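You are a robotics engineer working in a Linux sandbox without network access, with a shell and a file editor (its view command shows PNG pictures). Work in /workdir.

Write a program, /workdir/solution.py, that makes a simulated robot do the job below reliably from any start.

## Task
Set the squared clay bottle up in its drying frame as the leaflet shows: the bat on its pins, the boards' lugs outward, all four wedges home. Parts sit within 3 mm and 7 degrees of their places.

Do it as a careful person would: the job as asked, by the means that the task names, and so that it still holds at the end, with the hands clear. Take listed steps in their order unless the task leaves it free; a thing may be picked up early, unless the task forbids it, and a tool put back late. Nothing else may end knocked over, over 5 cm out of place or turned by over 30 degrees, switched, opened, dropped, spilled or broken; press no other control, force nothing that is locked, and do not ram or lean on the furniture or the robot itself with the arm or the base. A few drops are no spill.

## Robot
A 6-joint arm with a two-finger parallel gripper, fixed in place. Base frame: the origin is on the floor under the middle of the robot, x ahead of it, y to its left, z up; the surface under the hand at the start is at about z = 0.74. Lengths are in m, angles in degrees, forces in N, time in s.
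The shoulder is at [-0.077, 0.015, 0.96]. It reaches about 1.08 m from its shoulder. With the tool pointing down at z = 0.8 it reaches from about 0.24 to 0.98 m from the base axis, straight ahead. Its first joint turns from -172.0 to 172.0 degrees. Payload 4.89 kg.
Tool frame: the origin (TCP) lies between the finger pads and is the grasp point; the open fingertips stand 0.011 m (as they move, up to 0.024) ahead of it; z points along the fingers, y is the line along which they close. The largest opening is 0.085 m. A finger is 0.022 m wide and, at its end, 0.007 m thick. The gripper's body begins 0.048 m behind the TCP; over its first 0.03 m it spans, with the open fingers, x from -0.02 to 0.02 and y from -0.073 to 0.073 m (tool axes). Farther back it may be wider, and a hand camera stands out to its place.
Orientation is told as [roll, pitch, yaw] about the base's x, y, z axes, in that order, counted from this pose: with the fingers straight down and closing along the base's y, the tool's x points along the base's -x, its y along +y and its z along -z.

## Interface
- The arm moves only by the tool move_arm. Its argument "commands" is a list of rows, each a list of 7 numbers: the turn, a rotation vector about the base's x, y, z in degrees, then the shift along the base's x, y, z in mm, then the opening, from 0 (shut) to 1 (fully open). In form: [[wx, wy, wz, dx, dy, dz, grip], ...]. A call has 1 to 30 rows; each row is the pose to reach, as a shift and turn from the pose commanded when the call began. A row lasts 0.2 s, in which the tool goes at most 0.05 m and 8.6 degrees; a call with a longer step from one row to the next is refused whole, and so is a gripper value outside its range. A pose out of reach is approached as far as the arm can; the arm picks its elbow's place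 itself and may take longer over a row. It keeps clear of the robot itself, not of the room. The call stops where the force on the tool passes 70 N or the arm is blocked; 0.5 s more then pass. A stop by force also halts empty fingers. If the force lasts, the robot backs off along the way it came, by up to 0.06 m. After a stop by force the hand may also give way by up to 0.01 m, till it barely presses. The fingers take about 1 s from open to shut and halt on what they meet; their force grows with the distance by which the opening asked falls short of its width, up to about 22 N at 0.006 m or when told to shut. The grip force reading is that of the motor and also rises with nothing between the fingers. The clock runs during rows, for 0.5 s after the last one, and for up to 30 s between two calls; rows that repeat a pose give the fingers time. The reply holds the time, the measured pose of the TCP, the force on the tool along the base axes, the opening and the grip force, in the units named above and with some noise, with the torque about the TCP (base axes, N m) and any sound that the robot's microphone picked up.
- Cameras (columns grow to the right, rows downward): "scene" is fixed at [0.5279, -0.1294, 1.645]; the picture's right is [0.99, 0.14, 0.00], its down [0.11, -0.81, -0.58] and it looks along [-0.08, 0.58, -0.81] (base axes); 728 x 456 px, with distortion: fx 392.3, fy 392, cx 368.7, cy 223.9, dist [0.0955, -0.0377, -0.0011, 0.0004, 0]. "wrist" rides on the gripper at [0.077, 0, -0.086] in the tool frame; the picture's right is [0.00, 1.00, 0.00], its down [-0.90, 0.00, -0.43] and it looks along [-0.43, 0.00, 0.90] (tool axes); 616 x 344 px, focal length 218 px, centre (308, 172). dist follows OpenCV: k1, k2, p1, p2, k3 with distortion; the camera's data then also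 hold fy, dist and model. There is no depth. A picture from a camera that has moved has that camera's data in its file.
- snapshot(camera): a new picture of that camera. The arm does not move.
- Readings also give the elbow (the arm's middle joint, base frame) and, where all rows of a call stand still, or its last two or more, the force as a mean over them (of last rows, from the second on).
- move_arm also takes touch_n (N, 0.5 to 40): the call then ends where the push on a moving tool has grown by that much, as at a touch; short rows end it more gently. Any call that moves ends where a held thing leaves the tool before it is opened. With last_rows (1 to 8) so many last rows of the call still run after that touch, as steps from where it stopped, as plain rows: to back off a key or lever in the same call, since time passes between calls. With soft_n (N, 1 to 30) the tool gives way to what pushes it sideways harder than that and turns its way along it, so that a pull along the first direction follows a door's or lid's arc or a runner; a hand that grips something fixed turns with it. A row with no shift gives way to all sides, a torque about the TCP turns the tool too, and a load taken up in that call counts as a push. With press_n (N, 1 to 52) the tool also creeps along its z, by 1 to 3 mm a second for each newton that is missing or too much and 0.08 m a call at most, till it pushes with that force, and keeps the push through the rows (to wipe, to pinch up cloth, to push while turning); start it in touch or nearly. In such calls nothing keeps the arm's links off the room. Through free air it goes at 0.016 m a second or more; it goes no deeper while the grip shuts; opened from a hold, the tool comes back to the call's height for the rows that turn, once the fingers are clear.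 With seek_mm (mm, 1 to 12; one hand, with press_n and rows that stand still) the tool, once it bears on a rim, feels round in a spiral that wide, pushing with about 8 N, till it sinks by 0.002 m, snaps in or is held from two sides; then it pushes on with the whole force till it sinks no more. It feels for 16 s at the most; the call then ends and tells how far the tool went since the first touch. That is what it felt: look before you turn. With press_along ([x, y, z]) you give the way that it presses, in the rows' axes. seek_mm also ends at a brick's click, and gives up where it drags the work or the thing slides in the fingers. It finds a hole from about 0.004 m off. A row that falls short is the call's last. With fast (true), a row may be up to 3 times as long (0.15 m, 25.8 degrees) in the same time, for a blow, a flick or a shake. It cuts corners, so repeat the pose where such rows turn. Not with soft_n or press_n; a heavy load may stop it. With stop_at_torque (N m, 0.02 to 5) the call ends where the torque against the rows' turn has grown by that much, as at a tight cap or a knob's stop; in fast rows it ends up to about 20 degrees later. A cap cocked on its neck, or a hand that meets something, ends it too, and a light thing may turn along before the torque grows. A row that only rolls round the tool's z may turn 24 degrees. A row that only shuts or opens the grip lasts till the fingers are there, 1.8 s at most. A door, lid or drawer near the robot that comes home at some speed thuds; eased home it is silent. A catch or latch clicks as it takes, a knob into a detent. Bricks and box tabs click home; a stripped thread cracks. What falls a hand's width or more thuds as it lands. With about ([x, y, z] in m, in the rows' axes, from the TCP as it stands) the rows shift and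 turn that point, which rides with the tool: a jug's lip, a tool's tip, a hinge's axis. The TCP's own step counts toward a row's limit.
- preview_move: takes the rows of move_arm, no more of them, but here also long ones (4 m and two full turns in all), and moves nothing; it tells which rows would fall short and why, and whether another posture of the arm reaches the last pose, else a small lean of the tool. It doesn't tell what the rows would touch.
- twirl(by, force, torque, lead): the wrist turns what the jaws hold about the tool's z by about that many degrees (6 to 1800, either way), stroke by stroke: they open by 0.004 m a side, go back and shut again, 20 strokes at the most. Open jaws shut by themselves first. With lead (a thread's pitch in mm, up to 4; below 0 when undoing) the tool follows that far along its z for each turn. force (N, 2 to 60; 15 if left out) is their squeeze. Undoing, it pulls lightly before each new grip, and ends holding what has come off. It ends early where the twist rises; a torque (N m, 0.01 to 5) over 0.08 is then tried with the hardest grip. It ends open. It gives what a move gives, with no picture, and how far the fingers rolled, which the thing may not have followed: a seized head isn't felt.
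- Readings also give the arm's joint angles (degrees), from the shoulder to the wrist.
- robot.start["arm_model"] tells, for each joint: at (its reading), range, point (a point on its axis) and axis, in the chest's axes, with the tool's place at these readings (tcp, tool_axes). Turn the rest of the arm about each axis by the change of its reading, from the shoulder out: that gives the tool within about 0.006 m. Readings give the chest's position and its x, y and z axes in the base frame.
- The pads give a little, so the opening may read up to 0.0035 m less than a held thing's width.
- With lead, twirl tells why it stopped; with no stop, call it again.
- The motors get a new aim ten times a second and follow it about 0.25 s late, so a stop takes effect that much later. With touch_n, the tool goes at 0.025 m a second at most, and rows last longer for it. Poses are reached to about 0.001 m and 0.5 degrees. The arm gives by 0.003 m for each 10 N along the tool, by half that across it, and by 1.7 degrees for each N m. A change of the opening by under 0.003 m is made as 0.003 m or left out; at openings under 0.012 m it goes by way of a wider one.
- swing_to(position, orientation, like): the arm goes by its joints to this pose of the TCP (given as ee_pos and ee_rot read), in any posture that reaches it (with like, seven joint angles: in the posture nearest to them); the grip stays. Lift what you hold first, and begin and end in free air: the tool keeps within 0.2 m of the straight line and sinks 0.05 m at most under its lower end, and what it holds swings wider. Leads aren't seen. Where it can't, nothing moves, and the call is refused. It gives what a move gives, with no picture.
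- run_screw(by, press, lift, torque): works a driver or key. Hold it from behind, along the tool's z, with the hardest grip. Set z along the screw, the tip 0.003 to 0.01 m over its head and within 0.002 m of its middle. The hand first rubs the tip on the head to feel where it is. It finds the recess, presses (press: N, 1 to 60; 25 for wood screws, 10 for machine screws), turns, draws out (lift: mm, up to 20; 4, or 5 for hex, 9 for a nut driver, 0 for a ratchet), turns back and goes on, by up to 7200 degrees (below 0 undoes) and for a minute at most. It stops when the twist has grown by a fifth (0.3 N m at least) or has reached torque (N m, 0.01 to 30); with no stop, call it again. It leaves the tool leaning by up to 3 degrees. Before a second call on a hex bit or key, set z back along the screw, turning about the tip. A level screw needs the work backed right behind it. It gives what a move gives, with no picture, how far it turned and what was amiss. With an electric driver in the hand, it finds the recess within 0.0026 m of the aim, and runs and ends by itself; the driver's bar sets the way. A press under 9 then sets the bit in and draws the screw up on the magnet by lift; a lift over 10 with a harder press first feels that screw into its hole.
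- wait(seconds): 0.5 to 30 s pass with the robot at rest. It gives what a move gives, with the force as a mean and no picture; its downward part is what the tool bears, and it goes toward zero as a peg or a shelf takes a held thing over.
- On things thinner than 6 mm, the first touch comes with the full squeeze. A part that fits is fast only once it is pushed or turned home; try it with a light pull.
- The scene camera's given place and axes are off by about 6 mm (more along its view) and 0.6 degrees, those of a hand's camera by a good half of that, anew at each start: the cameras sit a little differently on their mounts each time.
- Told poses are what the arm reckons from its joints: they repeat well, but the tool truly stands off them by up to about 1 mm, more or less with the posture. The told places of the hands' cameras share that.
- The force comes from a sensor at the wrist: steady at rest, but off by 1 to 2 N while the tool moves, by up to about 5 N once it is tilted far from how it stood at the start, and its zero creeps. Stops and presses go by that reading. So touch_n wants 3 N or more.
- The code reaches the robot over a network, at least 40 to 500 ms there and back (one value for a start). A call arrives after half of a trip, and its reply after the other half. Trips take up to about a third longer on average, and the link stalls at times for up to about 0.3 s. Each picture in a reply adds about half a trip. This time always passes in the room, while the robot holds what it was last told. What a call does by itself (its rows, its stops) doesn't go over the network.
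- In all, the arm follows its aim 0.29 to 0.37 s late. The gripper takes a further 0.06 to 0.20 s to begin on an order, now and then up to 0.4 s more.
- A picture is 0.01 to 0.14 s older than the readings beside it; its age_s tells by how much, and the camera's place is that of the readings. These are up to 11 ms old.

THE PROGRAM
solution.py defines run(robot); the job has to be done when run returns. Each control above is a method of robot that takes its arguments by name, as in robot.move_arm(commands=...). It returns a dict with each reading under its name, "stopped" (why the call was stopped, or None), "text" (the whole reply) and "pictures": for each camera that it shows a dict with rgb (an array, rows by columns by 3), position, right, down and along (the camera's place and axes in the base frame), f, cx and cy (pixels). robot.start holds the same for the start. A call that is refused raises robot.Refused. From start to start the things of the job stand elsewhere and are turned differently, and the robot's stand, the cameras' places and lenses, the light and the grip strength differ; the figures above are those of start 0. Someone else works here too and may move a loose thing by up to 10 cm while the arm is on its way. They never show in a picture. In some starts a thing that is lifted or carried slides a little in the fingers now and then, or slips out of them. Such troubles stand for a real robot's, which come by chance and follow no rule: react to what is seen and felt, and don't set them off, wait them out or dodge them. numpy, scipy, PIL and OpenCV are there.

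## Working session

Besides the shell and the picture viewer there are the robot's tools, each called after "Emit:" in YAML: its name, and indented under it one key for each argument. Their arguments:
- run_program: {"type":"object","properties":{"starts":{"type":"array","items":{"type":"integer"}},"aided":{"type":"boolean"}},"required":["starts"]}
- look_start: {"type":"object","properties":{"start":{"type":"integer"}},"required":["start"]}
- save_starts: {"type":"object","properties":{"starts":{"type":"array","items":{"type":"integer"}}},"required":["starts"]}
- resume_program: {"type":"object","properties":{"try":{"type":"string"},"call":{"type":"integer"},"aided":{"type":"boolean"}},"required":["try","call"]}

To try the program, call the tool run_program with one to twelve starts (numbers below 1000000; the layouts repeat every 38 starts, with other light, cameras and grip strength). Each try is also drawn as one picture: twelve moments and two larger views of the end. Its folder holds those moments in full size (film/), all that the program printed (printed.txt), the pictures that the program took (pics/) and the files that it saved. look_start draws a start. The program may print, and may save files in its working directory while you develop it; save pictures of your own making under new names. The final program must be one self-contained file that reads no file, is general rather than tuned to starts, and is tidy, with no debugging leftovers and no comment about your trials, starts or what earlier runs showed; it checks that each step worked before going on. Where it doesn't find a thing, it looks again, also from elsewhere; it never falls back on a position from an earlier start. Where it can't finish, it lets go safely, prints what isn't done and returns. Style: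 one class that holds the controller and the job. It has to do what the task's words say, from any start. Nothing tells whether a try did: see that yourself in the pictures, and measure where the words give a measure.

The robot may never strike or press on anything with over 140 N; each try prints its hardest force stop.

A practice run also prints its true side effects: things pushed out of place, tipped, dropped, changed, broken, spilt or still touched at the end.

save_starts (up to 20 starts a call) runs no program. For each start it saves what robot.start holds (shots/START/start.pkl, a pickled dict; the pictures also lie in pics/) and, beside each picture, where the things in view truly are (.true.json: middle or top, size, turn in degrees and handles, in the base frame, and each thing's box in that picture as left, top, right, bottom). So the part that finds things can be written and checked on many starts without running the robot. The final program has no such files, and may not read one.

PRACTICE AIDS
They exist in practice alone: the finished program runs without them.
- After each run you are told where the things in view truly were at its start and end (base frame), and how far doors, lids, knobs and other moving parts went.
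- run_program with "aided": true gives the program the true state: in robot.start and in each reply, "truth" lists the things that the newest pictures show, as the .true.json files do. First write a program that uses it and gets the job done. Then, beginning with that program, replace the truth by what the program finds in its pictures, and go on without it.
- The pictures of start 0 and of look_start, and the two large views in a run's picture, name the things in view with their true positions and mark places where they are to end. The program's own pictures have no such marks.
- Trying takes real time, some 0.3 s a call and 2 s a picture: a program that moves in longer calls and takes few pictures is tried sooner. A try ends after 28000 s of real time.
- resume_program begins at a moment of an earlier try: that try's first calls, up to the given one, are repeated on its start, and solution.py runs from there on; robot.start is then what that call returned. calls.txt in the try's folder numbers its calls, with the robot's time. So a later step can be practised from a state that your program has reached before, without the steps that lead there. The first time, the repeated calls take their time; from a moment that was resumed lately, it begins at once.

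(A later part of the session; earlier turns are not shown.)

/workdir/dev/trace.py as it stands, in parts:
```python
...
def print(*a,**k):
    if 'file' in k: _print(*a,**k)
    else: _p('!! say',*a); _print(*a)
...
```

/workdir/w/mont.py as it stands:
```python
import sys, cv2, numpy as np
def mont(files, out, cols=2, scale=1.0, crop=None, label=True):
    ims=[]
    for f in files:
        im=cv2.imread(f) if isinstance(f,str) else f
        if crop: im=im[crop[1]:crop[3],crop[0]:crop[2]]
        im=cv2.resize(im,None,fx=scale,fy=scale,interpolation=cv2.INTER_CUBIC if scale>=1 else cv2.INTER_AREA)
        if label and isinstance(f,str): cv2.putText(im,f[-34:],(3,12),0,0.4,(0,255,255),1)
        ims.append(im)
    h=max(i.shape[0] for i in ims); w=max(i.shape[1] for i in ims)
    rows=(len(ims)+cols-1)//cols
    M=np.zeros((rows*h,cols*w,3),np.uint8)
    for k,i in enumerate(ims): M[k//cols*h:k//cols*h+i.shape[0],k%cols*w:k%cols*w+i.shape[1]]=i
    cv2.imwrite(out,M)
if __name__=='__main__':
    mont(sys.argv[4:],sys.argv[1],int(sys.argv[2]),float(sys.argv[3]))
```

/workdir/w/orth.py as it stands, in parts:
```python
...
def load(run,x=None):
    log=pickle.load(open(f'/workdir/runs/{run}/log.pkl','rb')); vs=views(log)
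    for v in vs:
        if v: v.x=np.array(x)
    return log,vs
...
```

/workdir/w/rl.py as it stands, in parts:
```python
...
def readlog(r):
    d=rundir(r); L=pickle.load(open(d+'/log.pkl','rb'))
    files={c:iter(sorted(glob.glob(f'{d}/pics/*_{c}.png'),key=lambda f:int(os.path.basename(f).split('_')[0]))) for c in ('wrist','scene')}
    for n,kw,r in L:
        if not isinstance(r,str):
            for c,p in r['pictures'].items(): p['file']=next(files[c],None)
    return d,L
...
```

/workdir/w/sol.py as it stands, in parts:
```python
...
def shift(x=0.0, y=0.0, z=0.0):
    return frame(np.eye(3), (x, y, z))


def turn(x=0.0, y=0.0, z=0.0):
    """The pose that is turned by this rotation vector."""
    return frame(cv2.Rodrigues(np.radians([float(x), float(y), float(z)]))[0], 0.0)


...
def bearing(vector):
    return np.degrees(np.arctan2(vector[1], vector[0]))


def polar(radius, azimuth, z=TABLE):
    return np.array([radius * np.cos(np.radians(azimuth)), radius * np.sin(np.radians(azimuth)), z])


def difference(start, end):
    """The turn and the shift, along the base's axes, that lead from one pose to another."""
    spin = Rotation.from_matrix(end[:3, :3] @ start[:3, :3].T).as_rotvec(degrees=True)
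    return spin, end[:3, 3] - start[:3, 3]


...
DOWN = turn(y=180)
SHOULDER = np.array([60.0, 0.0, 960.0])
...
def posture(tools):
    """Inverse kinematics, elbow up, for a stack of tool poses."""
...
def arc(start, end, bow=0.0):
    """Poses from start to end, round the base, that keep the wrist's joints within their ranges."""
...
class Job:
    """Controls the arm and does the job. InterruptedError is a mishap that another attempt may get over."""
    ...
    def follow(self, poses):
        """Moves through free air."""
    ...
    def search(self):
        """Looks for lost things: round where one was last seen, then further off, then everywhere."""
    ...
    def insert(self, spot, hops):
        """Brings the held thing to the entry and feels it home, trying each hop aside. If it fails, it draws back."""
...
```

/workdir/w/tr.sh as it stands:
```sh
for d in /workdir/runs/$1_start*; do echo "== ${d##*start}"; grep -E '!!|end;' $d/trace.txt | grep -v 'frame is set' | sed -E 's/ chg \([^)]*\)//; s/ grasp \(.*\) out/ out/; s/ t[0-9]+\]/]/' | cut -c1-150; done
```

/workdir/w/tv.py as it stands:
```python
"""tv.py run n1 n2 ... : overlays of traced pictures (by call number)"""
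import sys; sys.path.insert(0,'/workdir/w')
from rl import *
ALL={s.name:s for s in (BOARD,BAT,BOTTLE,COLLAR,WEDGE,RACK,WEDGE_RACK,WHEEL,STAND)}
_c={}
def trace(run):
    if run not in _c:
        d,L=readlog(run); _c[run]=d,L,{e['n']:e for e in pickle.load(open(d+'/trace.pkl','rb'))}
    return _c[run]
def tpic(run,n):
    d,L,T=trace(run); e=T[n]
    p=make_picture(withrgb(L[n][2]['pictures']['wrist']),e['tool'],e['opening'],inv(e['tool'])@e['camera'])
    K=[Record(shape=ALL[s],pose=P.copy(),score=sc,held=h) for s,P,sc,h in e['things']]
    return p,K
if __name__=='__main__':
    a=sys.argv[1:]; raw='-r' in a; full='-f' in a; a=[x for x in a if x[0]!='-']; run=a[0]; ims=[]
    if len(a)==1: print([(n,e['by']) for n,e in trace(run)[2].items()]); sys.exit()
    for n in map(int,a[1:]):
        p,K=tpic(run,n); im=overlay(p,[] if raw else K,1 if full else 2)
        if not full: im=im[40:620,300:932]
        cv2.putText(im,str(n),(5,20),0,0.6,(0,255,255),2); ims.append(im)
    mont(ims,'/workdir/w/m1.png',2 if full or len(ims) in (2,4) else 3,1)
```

```bash
cd /workdir; bash w/tr.sh 021
```

```text
== 13
[78]   hold same 0.44 slid 0.63 (-0.2 0.0 -4.2 | 0.2 0.1 -0.5) w54.0 !! SLID
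[136]   hold same 0.30 slid 0.68 (-0.3 1.6 -3.6 | 0.7 0.2 0.3) w54.0 !! SLID
[184] !! say Trying again: the arm was stopped on its way.
[191] !! say Trying again: the arm was stopped on its way.
[198] !! say Trying again: the arm was stopped on its way.
[205] !! say Trying again: the arm was stopped on its way.
[212] !! say Trying again: the arm was stopped on its way.
[219] !! say Trying again: the arm was stopped on its way.
[226] !! say Trying again: the arm was stopped on its way.
[233] !! say Trying again: the arm was stopped on its way.
[240] !! say Giving up: the arm was stopped on its way. Not done: board 3, board 4, collar, wedge 1, wedge 2, wedge 3, wedge 4.
[242] end; real 398 s, cpu 53 s, pictures 79, MB 375
== 16
[78]   hold same 0.28 slid 0.60 (0.1 0.9 -7.0 | 0.6 -0.1 -0.7) w54.1 !! SLID
[161] !! lose bottle[558, 307, 925] 0.48 L0 t0
[161] !! say Trying again: the bottle slipped out of the fingers.
[161] !! search [558. 307. 770.]
[173] !! lose bottle[606, 397, 768] 0.25 L0 t90
[173] !! say Trying again: a bottle is not where it was.
[173] !! search [606. 397. 770.]
[186] !! make room bottle[603, 395, 776] 0.54 L0 t90~
[186] !! drag bottle[603, 395, 776] 0.54 L0 t90~ [  7. -39.   0.] (602.9 395.0 834.7 | -55.7 171.2 0.0)
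[192] !! lose bottle[603, 395, 776] 0.54 L0 t90~
[192] !! dragged [610. 356. 863.] [-0.2 -0.3 -0.6]
[192] !! search [610. 356. 770.]
[205] take bottle cost 14.8 to !! table out 1
[221]   hold same 0.17 slid 0.57 (0.2 -2.2 -4.7 | -1.8 -0.1 -0.4) w56.0 !! SLID
[304]   hold same 0.33 slid 0.74 (-0.0 0.6 -2.7 | 0.6 0.0 0.8) w54.1 !! SLID
[328] !! lose board[901, 383, 862] 0.63 L122 t88
[328] !! say Trying again: the board slipped out of the fingers.
[328] !! search [901. 383. 770.]
[427] !! lose collar[481, 481, 907] 0.20 L0 t3~
[427] confirm collar 3.9d/13.1 s0.20 !! RIVAL !!
[427] !! say Trying again: a collar is not where it was.
[427] !! search [481. 481. 770.]
[550]   hold same 0.51 slid 0.65 (0.0 -0.5 -1.6 | 0.7 0.1 0.2) w28.0 !! SLID
[604] end; real 836 s, cpu 80 s, pictures 197, MB 421
== 17
[76]   hold same 0.35 slid 0.71 (-0.6 3.4 -3.1 | 1.9 0.4 -0.8) w54.0 !! SLID
[159]   hold same 0.34 slid 0.61 (0.5 -3.3 -3.2 | -1.7 -0.3 0.0) w54.0 !! SLID
[190]   kept 0.48 of 150 !!
[212] !! lose board[609, -253, 863] 0.72 L150 t73
[212] !! say Trying again: the board slipped out of the fingers.
[212] !! search [ 609. -253.  770.]
[267]   hold same 0.32 slid 0.68 (1.6 -6.7 -4.2 | -3.5 -0.9 -0.1) w54.0 !! SLID
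[291] !! lose board[808, -393, 855] 0.79 L132 t84
[291] !! say Trying again: the board slipped out of the fingers.
[291] !! search [ 808. -393.  770.]
[414]   hold same 0.18 slid 0.59 (-0.1 0.2 -6.0 | 1.1 0.3 0.1) w28.1 !! SLID
[536] end; real 746 s, cpu 69 s, pictures 173, MB 310
== 19
[468] end; real 740 s, cpu 67 s, pictures 151, MB 312
== 20
[188]   hold same 0.37 slid 0.48 (1.7 -0.9 0.2 | -0.4 -0.8 1.1) w30.8 !! SLID
[190]   kept 0.49 of 139 !!
[220]   hold same 0.42 slid 0.57 (-0.0 -2.8 0.2 | -2.0 0.0 0.9) w54.1 !! SLID
[401]   hold same 0.16 slid 0.47 (0.2 0.8 -5.5 | 2.7 -0.5 -0.2) w28.1 !! SLID
[487] end; real 691 s, cpu 61 s, pictures 159, MB 308
== 21
[46] !! lose bat[445, 446, 837] 0.63 L0 t1
[46] !! say Trying again: the bat slipped out of the fingers.
[46] !! search [445. 446. 770.]
[102]   hold same 0.31 slid 0.68 (0.2 2.6 -3.6 | 3.9 -0.2 -0.5) w54.1 !! SLID
[523] end; real 831 s, cpu 68 s, pictures 168, MB 309
```

```bash
cd /workdir; awk -F'[][ ]' '$2>=172 && $2<=192' runs/021_start13/trace.txt | cut -c1-190; python - <<'E'
import sys; sys.path.insert(0,'/workdir/w')
from rl import *
d,L=readlog('021_start13')
for i in range(178,186):
    n,kw,r=L[i]
    if n=='move_arm': print(i,len(kw['commands']),np.array(kw['commands'][-1]),np.array(r['ee_pos'])*1e3,r['ee_rot'],r['force'],r['stopped'],r['text'].split('joint angles: ')[1].split('\n')[0])
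print(L[183][2]['text'][-700:])
E
echo; awk -F'[][ ]' '$2>=405 && $2<=450' runs/021_start16/trace.txt | cut -c1-190
```

```text
[176 t434] confirm bat 0.3d/0.5 s0.66  
[176 t434] confirm bottle 0.1d/0.5 s0.42  
[176 t434] ===== board 3
[181 t448] refit True board[352, 305, 746] 0.76 L171 t84 moved (-0.3 -0.0 -0.0 | -0.0 0.2 -0.0)
[181 t448] take board cost 5.3 to board rack grasp (0.0 -11.8 100.1 | -100.8 -100.8 -41.8) out 1
[184 t457] !! say Trying again: the arm was stopped on its way.
[184 t457] ===== board 3
[188 t466] refit True board[352, 305, 746] 0.76 L175 t84 moved (-0.0 -0.0 -0.1 | 0.0 -0.0 0.0)
[188 t466] take board cost 5.3 to board rack grasp (0.0 -11.8 100.1 | -100.8 -100.8 -41.8) out 1
[191 t475] !! say Trying again: the arm was stopped on its way.
[191 t475] ===== board 3
178 5 [ -0.09   0.02   0.18  -0.    -0.43 -93.07   0.61] [326.4 311.6 918.4] [0.1, -16.0, -14.2] [-0.3, -0.3, -0.5] None [38.0, -5.4, 0.0, 134.9, 139.5, 102.5, 51.0]
180 18 [ -0.09  -0.07 110.08  28.54 -32.74   0.03   0.61] [354.8 279.2 918.4] [0.1, -16.1, 96.2] [-0.5, -0.2, 0.1] None [13.9, -9.7, 0.0, 135.9, 128.3, 74.1, -82.0]
182 3 [0.   0.   0.   0.   0.   0.   0.75] [354.8 279.2 918.4] [0.1, -16.0, 96.2] [-0.6, 0.1, 0.3] None [13.9, -9.7, 0.0, 135.9, 128.3, 74.1, -82.0]
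183 20 [ 19.36 -18.06 -96.53 -74.76  28.08  58.65   0.75] [ 305.4  299.  1000.7] [-14.2, -18.0, 36.2] [-0.3, -1.7, -0.8] None [40.3, -18.9, 0.0, 134.2, 132.3, 105.4, 4.0]
184 4 [ 0.    0.    0.    0.    0.   40.    0.75] [ 305.4  299.  1000.7] [-14.2, -18.0, 36.3] [-0.1, -1.3, -0.8] None [40.2, -18.9, 0.0, 134.2, 132.3, 105.4, 3.9]
185 12 [ 13.3    4.69 -46.01  21.24  12.45 -82.24   0.75] [327.1 311.9 918.4] [0.0, -16.3, -14.2] [-0.2, -0.9, -0.5] None [38.2, -5.3, 0.0, 135.0, 139.9, 102.8, 51.2]
t: 455.4
ee_pos: [0.3054, 0.299, 1.0007]
ee_rot: [-14.2, -18.0, 36.2]
force: [-0.3, -1.7, -0.8]
torque: [0.27, -0.06, 0.12]
grip_width: 0.0641
grip_force: 0.1
joint angles: [40.3, -18.9, 0.0, 134.2, 132.3, 105.4, 4.0]
elbow: [-0.05, -0.084, 1.362]
out of reach, approached as far as the arm can: row 14 (row 14: the arm would meet the robot's body; short by 0.006 m and 8.0 degrees)
joints allow a turn about the tool's z of: [170.0, -180.0]
chest position: [-0.0001, -0.0001, 0.9599]
chest axes: [[1.0, 0.0, 0.0], [0.0, 1.0, 0.0], [0.0, 0.0, 1.0]]

[405 t887]   there 0.72 n308 of 0.65 
[407 t892]   there 0.73 n155 of 0.65 
[416 t906]   hold same 0.62 slid 0.68 (0.0 0.1 0.9 | 0.6 0.5 -0.1) chg (-0.3 0.4 1.0 | 0.6 0.6 0.2) w14.1 slid
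[418 t912]   kept 0.94 of 103 
[420 t920]   feel () left 5.6 
[420 t920]   insert bat 1 True short 1.2 
[427 t934] confirm bat 0.0d/0.6 s0.59  
[427 t934] !! lose collar[481, 481, 907] 0.20 L0 t3~
[427 t934] confirm collar 3.9d/13.1 s0.20 !! RIVAL !!
[427 t934] !! say Trying again: a collar is not where it was.
[427 t934] !! search [481. 481. 770.]
[434 t950] found collar[488, 474, 906] 0.67 L0 t17~ | missing []
[434 t950] ===== collar
[439 t967] refit True collar[488, 474, 906] 0.66 L0 t17~ moved (-0.1 -0.1 -0.1 | 0.1 -0.2 0.1)
[439 t967] take collar cost 1.9 to bat grasp (67.0 46.6 26.5 | 0.0 180.0 0.0) out 1
[442 t973]   there 0.70 n460 of 0.66 
[444 t978]   there 0.67 n328 of 0.66 
```

```bash
cd /workdir && python w/tv.py 021_start16 416 418 424 427 -f; python - <<'E'
import sys; sys.path.insert(0,'/workdir/w')
from rl import *
d,L=readlog('021_start16')
for i in range(416,424):
    n,kw,r=L[i]
    if n=='move_arm': print(i,len(kw['commands']),np.array(r['ee_pos'])*1e3,r['ee_rot'],r['force'],r['torque'],r['grip_width'],(r['stopped'] or '')[:20])
E
grep -E "confirm|insert" runs/021_start16/trace.txt | sed -n 1,40p | cut -c1-100 | grep -v "confirm bat"
```

```text
417 23 [496.4 400.3 940. ] [-0.6, 0.7, 134.8] [-0.4, -0.1, -0.3] [-0.02, -0.11, 0.05] 0.0141 
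419 2 [496.5 400.5 940.9] [-0.3, 0.1, 134.8] [-0.6, -0.3, -0.3] [0.01, -0.14, 0.05] 0.0141 
420 28 [496.3 399.4 912.9] [-0.2, 0.6, 134.8] [-0.7, -0.3, -0.2] [0.05, -0.13, 0.02] 0.0141 stopped in row 26: t
421 3 [496.4 399.1 913. ] [-0.1, 0.5, 134.8] [-0.5, -0.1, 0.3] [0.04, -0.11, 0.02] 0.0253 
422 3 [496.1 399.7 963.5] [-0.2, 0.5, 134.8] [-0.6, -0.3, 0.1] [0.07, -0.13, 0.02] 0.0253 
423 20 [ 461.4  462.5 1034.7] [-8.9, -9.8, 32.9] [-1.8, -1.2, -0.3] [0.22, -0.34, 0.05] 0.0253 
[51 t128]   insert wheel 1 True short -0.0 
[82 t194]   insert bat 1 True short 0.6 
[89 t208] confirm board 1 0.1d/0.3 s0.54  
[113 t260]   insert board rack 1 True short 1.0 
[141 t320]   insert bat 1 True short 1.2 
[147 t330] confirm board 2 0.2d/0.5 s0.57  
[225 t505]   insert floor 1 True short 1.0 
[251 t557]   insert bat 1 True short 1.0 
[257 t569] confirm bottle 0.2d/1.5 s0.45  
[280 t619]   insert board rack 1 True short 0.8 
[308 t680]   insert bat 1 True short 1.1 
[314 t691] confirm board 3 0.3d/0.2 s0.53  
[360 t790]   insert board rack 1 True short 0.7 
[389 t853]   insert bat 1 True short 1.2 
[396 t867] confirm board 4 0.2d/0.8 s0.48  
[420 t920]   insert bat 1 True short 1.2 
[427 t934] confirm collar 3.9d/13.1 s0.20 !! RIVAL !!
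[457 t1006]   insert bat 1 True short 0.6 
[463 t1017] confirm collar 0.0d/0.3 s0.65  
[490 t1078]   insert collar 1 True short 0.7 
[497 t1091] confirm collar 0.1d/0.3 s0.64  
[497 t1091] confirm wedge 1 0.0d/0.4 s0.55  
[523 t1146]   insert collar 1 True short 0.0 
[529 t1156] confirm collar 0.1d/0.3 s0.66  
[529 t1156] confirm wedge 2 0.0d/0.4 s0.58  
[555 t1211]   insert collar 1 True short 0.1 
[561 t1221] confirm collar 0.1d/0.3 s0.61  
[561 t1221] confirm wedge 3 0.0d/0.2 s0.53  
[587 t1278]   insert collar 1 True short 1.0 Traceback (most recent call last):
  File "/workdir/w/tv.py", line 19, in <module>
    p,K=tpic(run,n); im=overlay(p,[] if raw else K,1 if full else 2)
        ~~~~^^^^^^^
  File "/workdir/w/tv.py", line 11, in tpic
    d,L,T=trace(run); e=T[n]
                        ~^^^
KeyError: 424
```

View /workdir/w/m1.png

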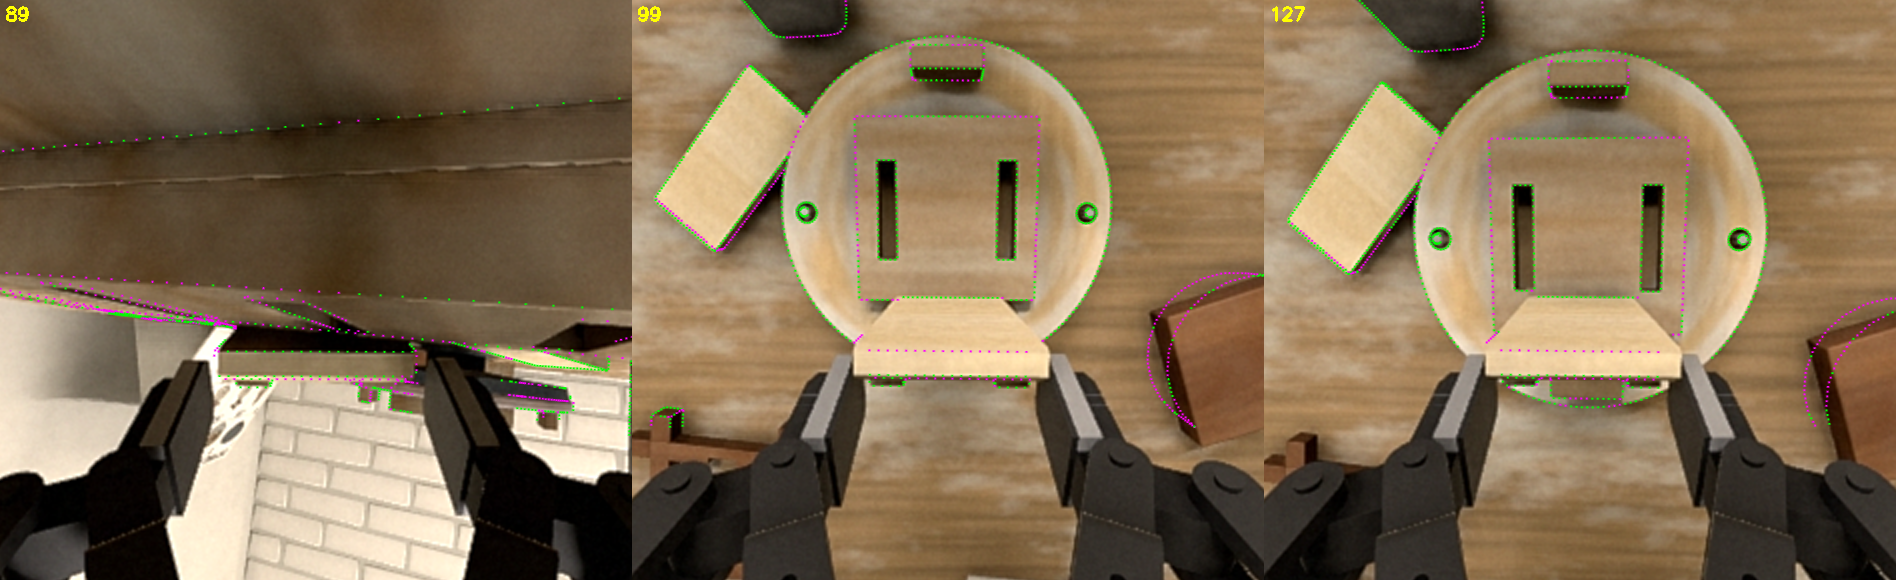

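```bash
cd /workdir && python w/tv.py 021_start16 418 425 -f
```

```text
(no output)
```

View /workdir/w/m1.png

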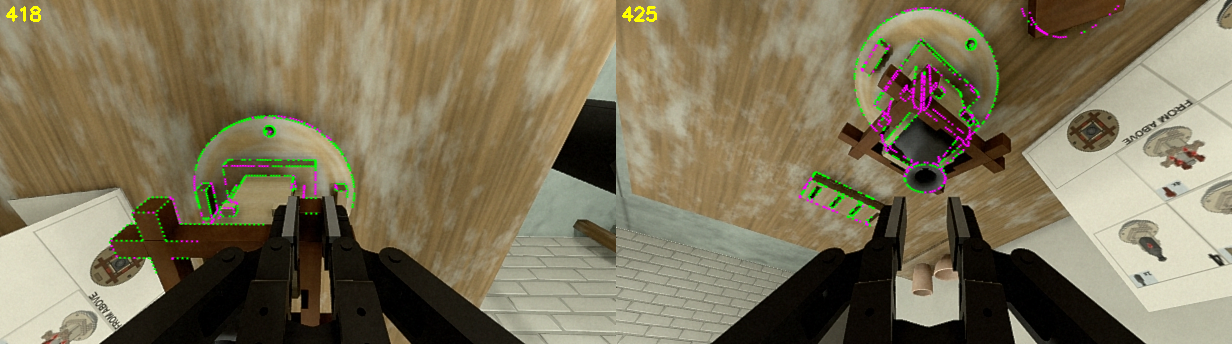

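```bash
cd /workdir && cat build.py dev/log.py; ls dev; cat > dev/probe.py <<'E'
import pickle as _pk
def run(robot):
    job=Job(robot); rng=np.random.default_rng(1); out=[]
    job.follow([shift(z=60)@job.tool]); az=bearing(job.tool[:2,3])
    job.follow(arc(job.tool,shift(*polar(650,az,1080))@turn(z=az)@DOWN))
    while len(out)<420:
        lean=rng.uniform(0,70)*(rng.random()<.9); R=turn(z=rng.uniform(0,360)); R=R@turn(y=lean)@inv(R)@turn(z=rng.uniform(0,360))@DOWN
        z=rng.uniform(760,1150); P=[shift(*polar(r,az,z))@R for r in np.arange(620,200,-15)]
        s=posture(P).slack
        if s[0]<3: continue
        rows=[[*map(float,np.concatenate(difference(job.tool,p))),1.0] for p in P]
        try: r=robot.preview_move(commands=rows)
        except robot.Refused as e: out.append((P,'refused '+str(e))); continue
        out.append((P,r['text']))
    _pk.dump(out,open('probe.pkl','wb'))
    for P,t in out[:3]: print(t[:400])
E
python build.py probe
```

```text
import sys,glob
parts=sorted(glob.glob('/workdir/src/[a-y]_*.py'))
s=''.join(open(p).read() for p in parts)
open('/workdir/w/sol.py','w').write(s)
for tail in sys.argv[1:]: s+='\n\n'+open(f'/workdir/dev/{tail}.py').read()
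open('/workdir/solution.py','w').write(s); print(len(s.splitlines()),'lines')
import pickle as _pickle, time as _time
cv2.setNumThreads(1)
np.set_printoptions(precision=2, suppress=True, linewidth=170)
class _Logged:
    def __init__(s, robot):
        s.r=robot; s.Refused=robot.Refused; s.start=robot.start; s.n=0; s.L=[]; s.extra=[]
        s._put('start',{},robot.start)
    def _put(s,name,kw,r):
        s.last=r
        s.L.append((name,kw,r if isinstance(r,str) else {**r,'pictures':{c:{k:v for k,v in p.items() if k!='rgb'} for c,p in r.get('pictures',{}).items()}}))
    def save(s):
        if type(s.r).__name__=='Replay': return
        with open('log.pkl','wb') as f: _pickle.dump(s.L,f)
    def __getattr__(s,name):
        def call(**kw):
            s.n+=1
            try: r=getattr(s.r,name)(**kw)
            except s.Refused as e: s._put(name,kw,str(e)); raise
            s._put(name,kw,r); return r
        return call
log.py
survey.py
trace.py
1727 lines
```

Emit:
run_program:
  starts: [13]
  aided: true

```text
start 13: the program ran to its end; ended at 176 s after 422 calls; force stops 0; side effects: none; picture: runs/022_start13/film.png
truly, at the start (base frame, m): slotted bat middle [0.35, 0.725, 0.783], turned -43.0 degrees; squared clay bottle middle [0.281, 0.409, 0.815], turned 133.0 degrees; wooden collar middle [0.6, 0.519, 0.748], turned -163.0 degrees; drying board middle [0.751, 0.448, 0.798], turned -113.0 degrees; drying board middle [0.643, 0.1, 0.749], turned 158.0 degrees; drying board middle [0.352, 0.305, 0.746], turned -92.0 degrees; drying board middle [0.475, 0.248, 0.746], turned -38.0 degrees; red wedge middle [0.062, 0.771, 0.777], turned -25.0 degrees; red wedge middle [0.082, 0.815, 0.777], turned -25.0 degrees;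 red wedge middle [0.103, 0.858, 0.777], turned -25.0 degrees; red wedge middle [0.123, 0.901, 0.777], turned -25.0 degrees
truly, at the end (base frame, m): slotted bat middle [0.35, 0.725, 0.783], turned -43.0 degrees; squared clay bottle middle [0.281, 0.409, 0.815], turned 133.0 degrees; wooden collar middle [0.6, 0.519, 0.748], turned -163.0 degrees; drying board middle [0.751, 0.448, 0.798], turned -113.0 degrees; drying board middle [0.643, 0.1, 0.749], turned 158.0 degrees; drying board middle [0.352, 0.305, 0.746], turned -92.0 degrees; drying board middle [0.475, 0.248, 0.746], turned -38.0 degrees; red wedge middle [0.062, 0.771, 0.777], turned -25.0 degrees; red wedge middle [0.082, 0.815, 0.777], turned -25.0 degrees; red wedge middle [0.103, 0.858, 0.777], turned -25.0 degrees; red wedge middle [0.123, 0.901, 0.777], turned -25.0 degrees
would fall short: row 21, 22, 23, 24, 25, 26, 27, 28 (row 21: the arm would meet the robot's body; short by 0.013 m and 0.0 degrees; no clear posture reaches the last pose from here; it does with the tool turned by [-13.0, 27.0, 0.0] degrees about the base axes)
would fall short: row 26, 27, 28 (row 26: the arm would meet the robot's body; short by 0.006 m and 0.0 degrees; no clear posture reaches the last pose from here; it does with the tool turned by [-7.0, -13.0, 1.0] degrees about the base axes)
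every row is in reach
```

```bash
cd /workdir && python build.py log trace && cat > w/t_self.py <<'E'
import sys,re,collections; sys.path.insert(0,'/workdir/w')
from rl import *
O=pickle.load(open('/workdir/runs/022_start13/probe.pkl','rb')); why=collections.Counter(); bad=[]; good=[]
for P,t in O:
    m=re.search(r'\(row (\d+): ([^;]*);',t); k=int(m[1])-1 if m else len(P)
    if 'refused' in t: why['ref']+=1; continue
    w=m[2] if m else 'ok'; s=posture(P).slack
    why[w,k==0,bool(k<len(P) and s[:k+1].min()>0)]+=1
    if k>0:
        good+=[p for p,x in zip(P[:k],s) if x>0]
        if k<len(P) and s[:k+1].min()>0: bad.append((P[k],w))
for k,v in why.items(): print(k,v)
B=posture([b for b,w in bad]); G=posture(good)
np.set_printoptions(precision=0)
for i in np.argsort(B.joints[:,1])[::max(1,len(bad)//28)]:
    sp=B.spine[i]; sw=B.joints[i,0]; R=turn(z=-sw)[:3,:3]
    print(B.joints[i,1:],'wrist',R@(sp[2]-SHOULDER),'knee',R@(sp[5]-SHOULDER),bad[i][1][-14:])
pickle.dump((bad,good),open('/tmp/self.pkl','wb'))
E
python w/t_self.py
```

```text
1807 lines
("the arm would meet the robot's body", False, True) 243
("the arm would meet the robot's body", False, False) 77
('ok', False, False) 75
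("the arm can't take that pose from this posture", False, True) 7
('joint 6 at its end (1 is at the shoulder)', True, True) 5
('joint 6 at its end (1 is at the shoulder)', False, False) 10
('joint 4 at its end (1 is at the shoulder)', False, False) 1
("the arm would meet the robot's body", True, True) 2
[-81. 138.  36.  42.  -1.] wrist [  0. 123. 248.] knee [-94. 123. 282.] m this posture
[ -67.  128.   29.   82. -137.] wrist [ 36. 134. 304.] knee [-48. 134. 357.] e robot's body
[-51. 148.  86.  61. -39.] wrist [156. 134. 201.] knee [ 57. 134. 220.] e robot's body
[ -43.  140.   68.   69. -125.] wrist [187. 134. 210.] knee [100. 134. 260.] e robot's body
[-31. 141.  78.  77.  97.] wrist [234. 134. 180.] knee [149. 134. 232.] e robot's body
[ -24.  154.   99.   79. -137.] wrist [214. 134.  87.] knee [128. 134. 137.] e robot's body
[-23. 151. 123.  88.  -3.] wrist [242. 134. 140.] knee [143. 134. 150.] e robot's body
[-22. 146. 120.  91. -94.] wrist [264. 134. 165.] knee [164. 134. 172.] e robot's body
[-21. 158. 162.  98. 118.] wrist [205. 134. 154.] knee [115. 134. 111.] e robot's body
[ -21.  126.  101.   88. -168.] wrist [325. 134. 284.] knee [226. 134. 293.] e robot's body
[-21. 129. 152.  70. -80.] wrist [293. 134. 345.] knee [221. 134. 275.] e robot's body
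[-20. 138. 160.  89.  72.] wrist [272. 134. 283.] knee [198. 134. 215.] e robot's body
[-20. 119.  99.  90. -65.] wrist [341. 134. 335.] knee [241. 134. 335.] e robot's body
[-20. 135. 125.  86. 119.] wrist [309. 134. 249.] knee [211. 134. 233.] e robot's body
[-20. 122. 102.  90. -74.] wrist [341. 134. 318.] knee [241. 134. 318.] e robot's body
[-19. 121. 121.  88. 147.] wrist [338. 134. 354.] knee [243. 134. 322.] e robot's body
[-19. 129. 112.  90. -75.] wrist [331. 134. 275.] knee [231. 134. 271.] e robot's body
[-19. 129. 119. 108. 127.] wrist [329. 134. 279.] knee [230. 134. 265.] e robot's body
[-19. 157. 155. 127. 173.] wrist [221. 134. 140.] knee [125. 134. 110.] e robot's body
[-19. 135. 109. 105.  10.] wrist [315. 134. 215.] knee [216. 134. 228.] e robot's body
[-18. 109.  91.  90.  24.] wrist [357. 134. 397.] knee [257. 134. 397.] e robot's body
[-18. 131. 129. 117. -91.] wrist [323. 134. 276.] knee [227. 134. 250.] e robot's body
[-18. 126. 107.  90.  27.] wrist [341. 134. 287.] knee [241. 134. 287.] e robot's body
[-18. 128. 108.  92. -75.] wrist [337. 134. 268.] knee [237. 134. 271.] e robot's body
[-18. 123. 118.  99. -84.] wrist [346. 134. 325.] knee [248. 134. 302.] e robot's body
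[-18. 132. 144.  89. -90.] wrist [316. 134. 294.] knee [229. 134. 244.] e robot's body
[-17. 119. 127. 115.  47.] wrist [347. 134. 368.] knee [257. 134. 325.] e robot's body
[-17. 130. 141. 115. -22.] wrist [324. 134. 298.] knee [235. 134. 252.] e robot's body
[-17. 152. 137. 124.   7.] wrist [254. 134. 134.] knee [155. 134. 130.] e robot's body
[-16. 118.  89. 105. -77.] wrist [362. 134. 311.] knee [264. 134. 331.] e robot's body
[-14. 149. 166. 145. 137.] wrist [258. 134. 187.] knee [173. 134. 135.] e robot's body
[  61.  147.  267.  137. -156.] wrist [237. 134. -51.] knee [ 186.  134. -137.] e robot's body
```

```bash
cd /workdir && python - <<'E'
import sys; sys.path.insert(0,'/workdir/w')
from rl import *
bad,good=pickle.load(open('/tmp/self.pkl','rb')); B=posture([b for b,w in bad]); G=posture(good)
np.set_printoptions(precision=0)
print(np.histogram(B.joints[:,1],[-90,-30,-24,-20,-18,-17,-16,-15,-14,-13,-10,0,100])[0])
for i in np.flatnonzero(B.joints[:,1]>-15.5): print(B.joints[i,1:],bad[i][0][:3,3],bad[i][1][-14:])
for lo in (0,130,140,145,150,155): m=(G.joints[:,2]>lo)&(G.joints[:,1]>-14); print('good j3>',lo,m.sum(), 'j4 max',G.joints[m,3].max())
# joints really used so far
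J=[]
for f in glob.glob('/workdir/runs/02[01]_*/log.pkl')+glob.glob('/workdir/runs/019_*/log.pkl'):
    for n,kw,r in pickle.load(open(f,'rb')):
        if n=='move_arm': J.append(eval(r['text'].split('joint angles: ')[1].split('\n')[0]))
J=np.array(J); print(np.percentile(J,[0,0.2,1,99,99.8,100],axis=0))
E
```

```text
[34  9 54 90 32 18  1  3  0  2  2  5]
[  60.  148.  248.  146. -110.] [203. 322. 784.] e robot's body
[-15. 142. 144. 158.   5.] [ 195.  309. 1080.] e robot's body
[-15. 154. 149. 146.  42.] [163. 258. 960.] e robot's body
[-10. 137.  70.  75.  -4.] [131. 207. 930.] e robot's body
[-11. 128.  48.  81.  20.] [ 115.  182. 1020.] e robot's body
[  -5.  157.   95.   58. -146.] [155. 245. 841.] e robot's body
[-14. 149. 166. 145. 137.] [ 195.  309. 1029.] e robot's body
[ 61. 148. 265.  49.  97.] [274. 436. 802.] e robot's body
[ 36. 121. 139. 151.  29.] [266. 423. 800.] e robot's body
[ 50. 158. 232.  49. -90.] [242. 385. 760.] e robot's body
[-15. 116.  59. 134.  48.] [ 139.  220. 1099.] e robot's body
[-11. 141.  72.  76. -78.] [123. 195. 917.] e robot's body
[  61.  147.  267.  137. -156.] [219. 347. 824.] e robot's body
good j3> 0 7272 j4 max 267.2594281857378
good j3> 130 1920 j4 max 267.2594281857378
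good j3> 140 969 j4 max 267.2594281857378
good j3> 145 595 j4 max 264.81150097501353
good j3> 150 315 j4 max 264.81150097501353
good j3> 155 100 j4 max 231.4276856557807
[[ -93.  -26.    0.   16.   49.   26. -162.]
 [ -65.  -21.    0.   22.   58.   32. -153.]
 [ -60.  -14.    0.   31.   73.   40. -134.]
 [  79.   66.    0.  140.  218.  114.  172.]
 [  85.   72.    0.  151.  232.  125.  174.]
 [  96.   75.    0.  156.  248.  130.  176.]]
```

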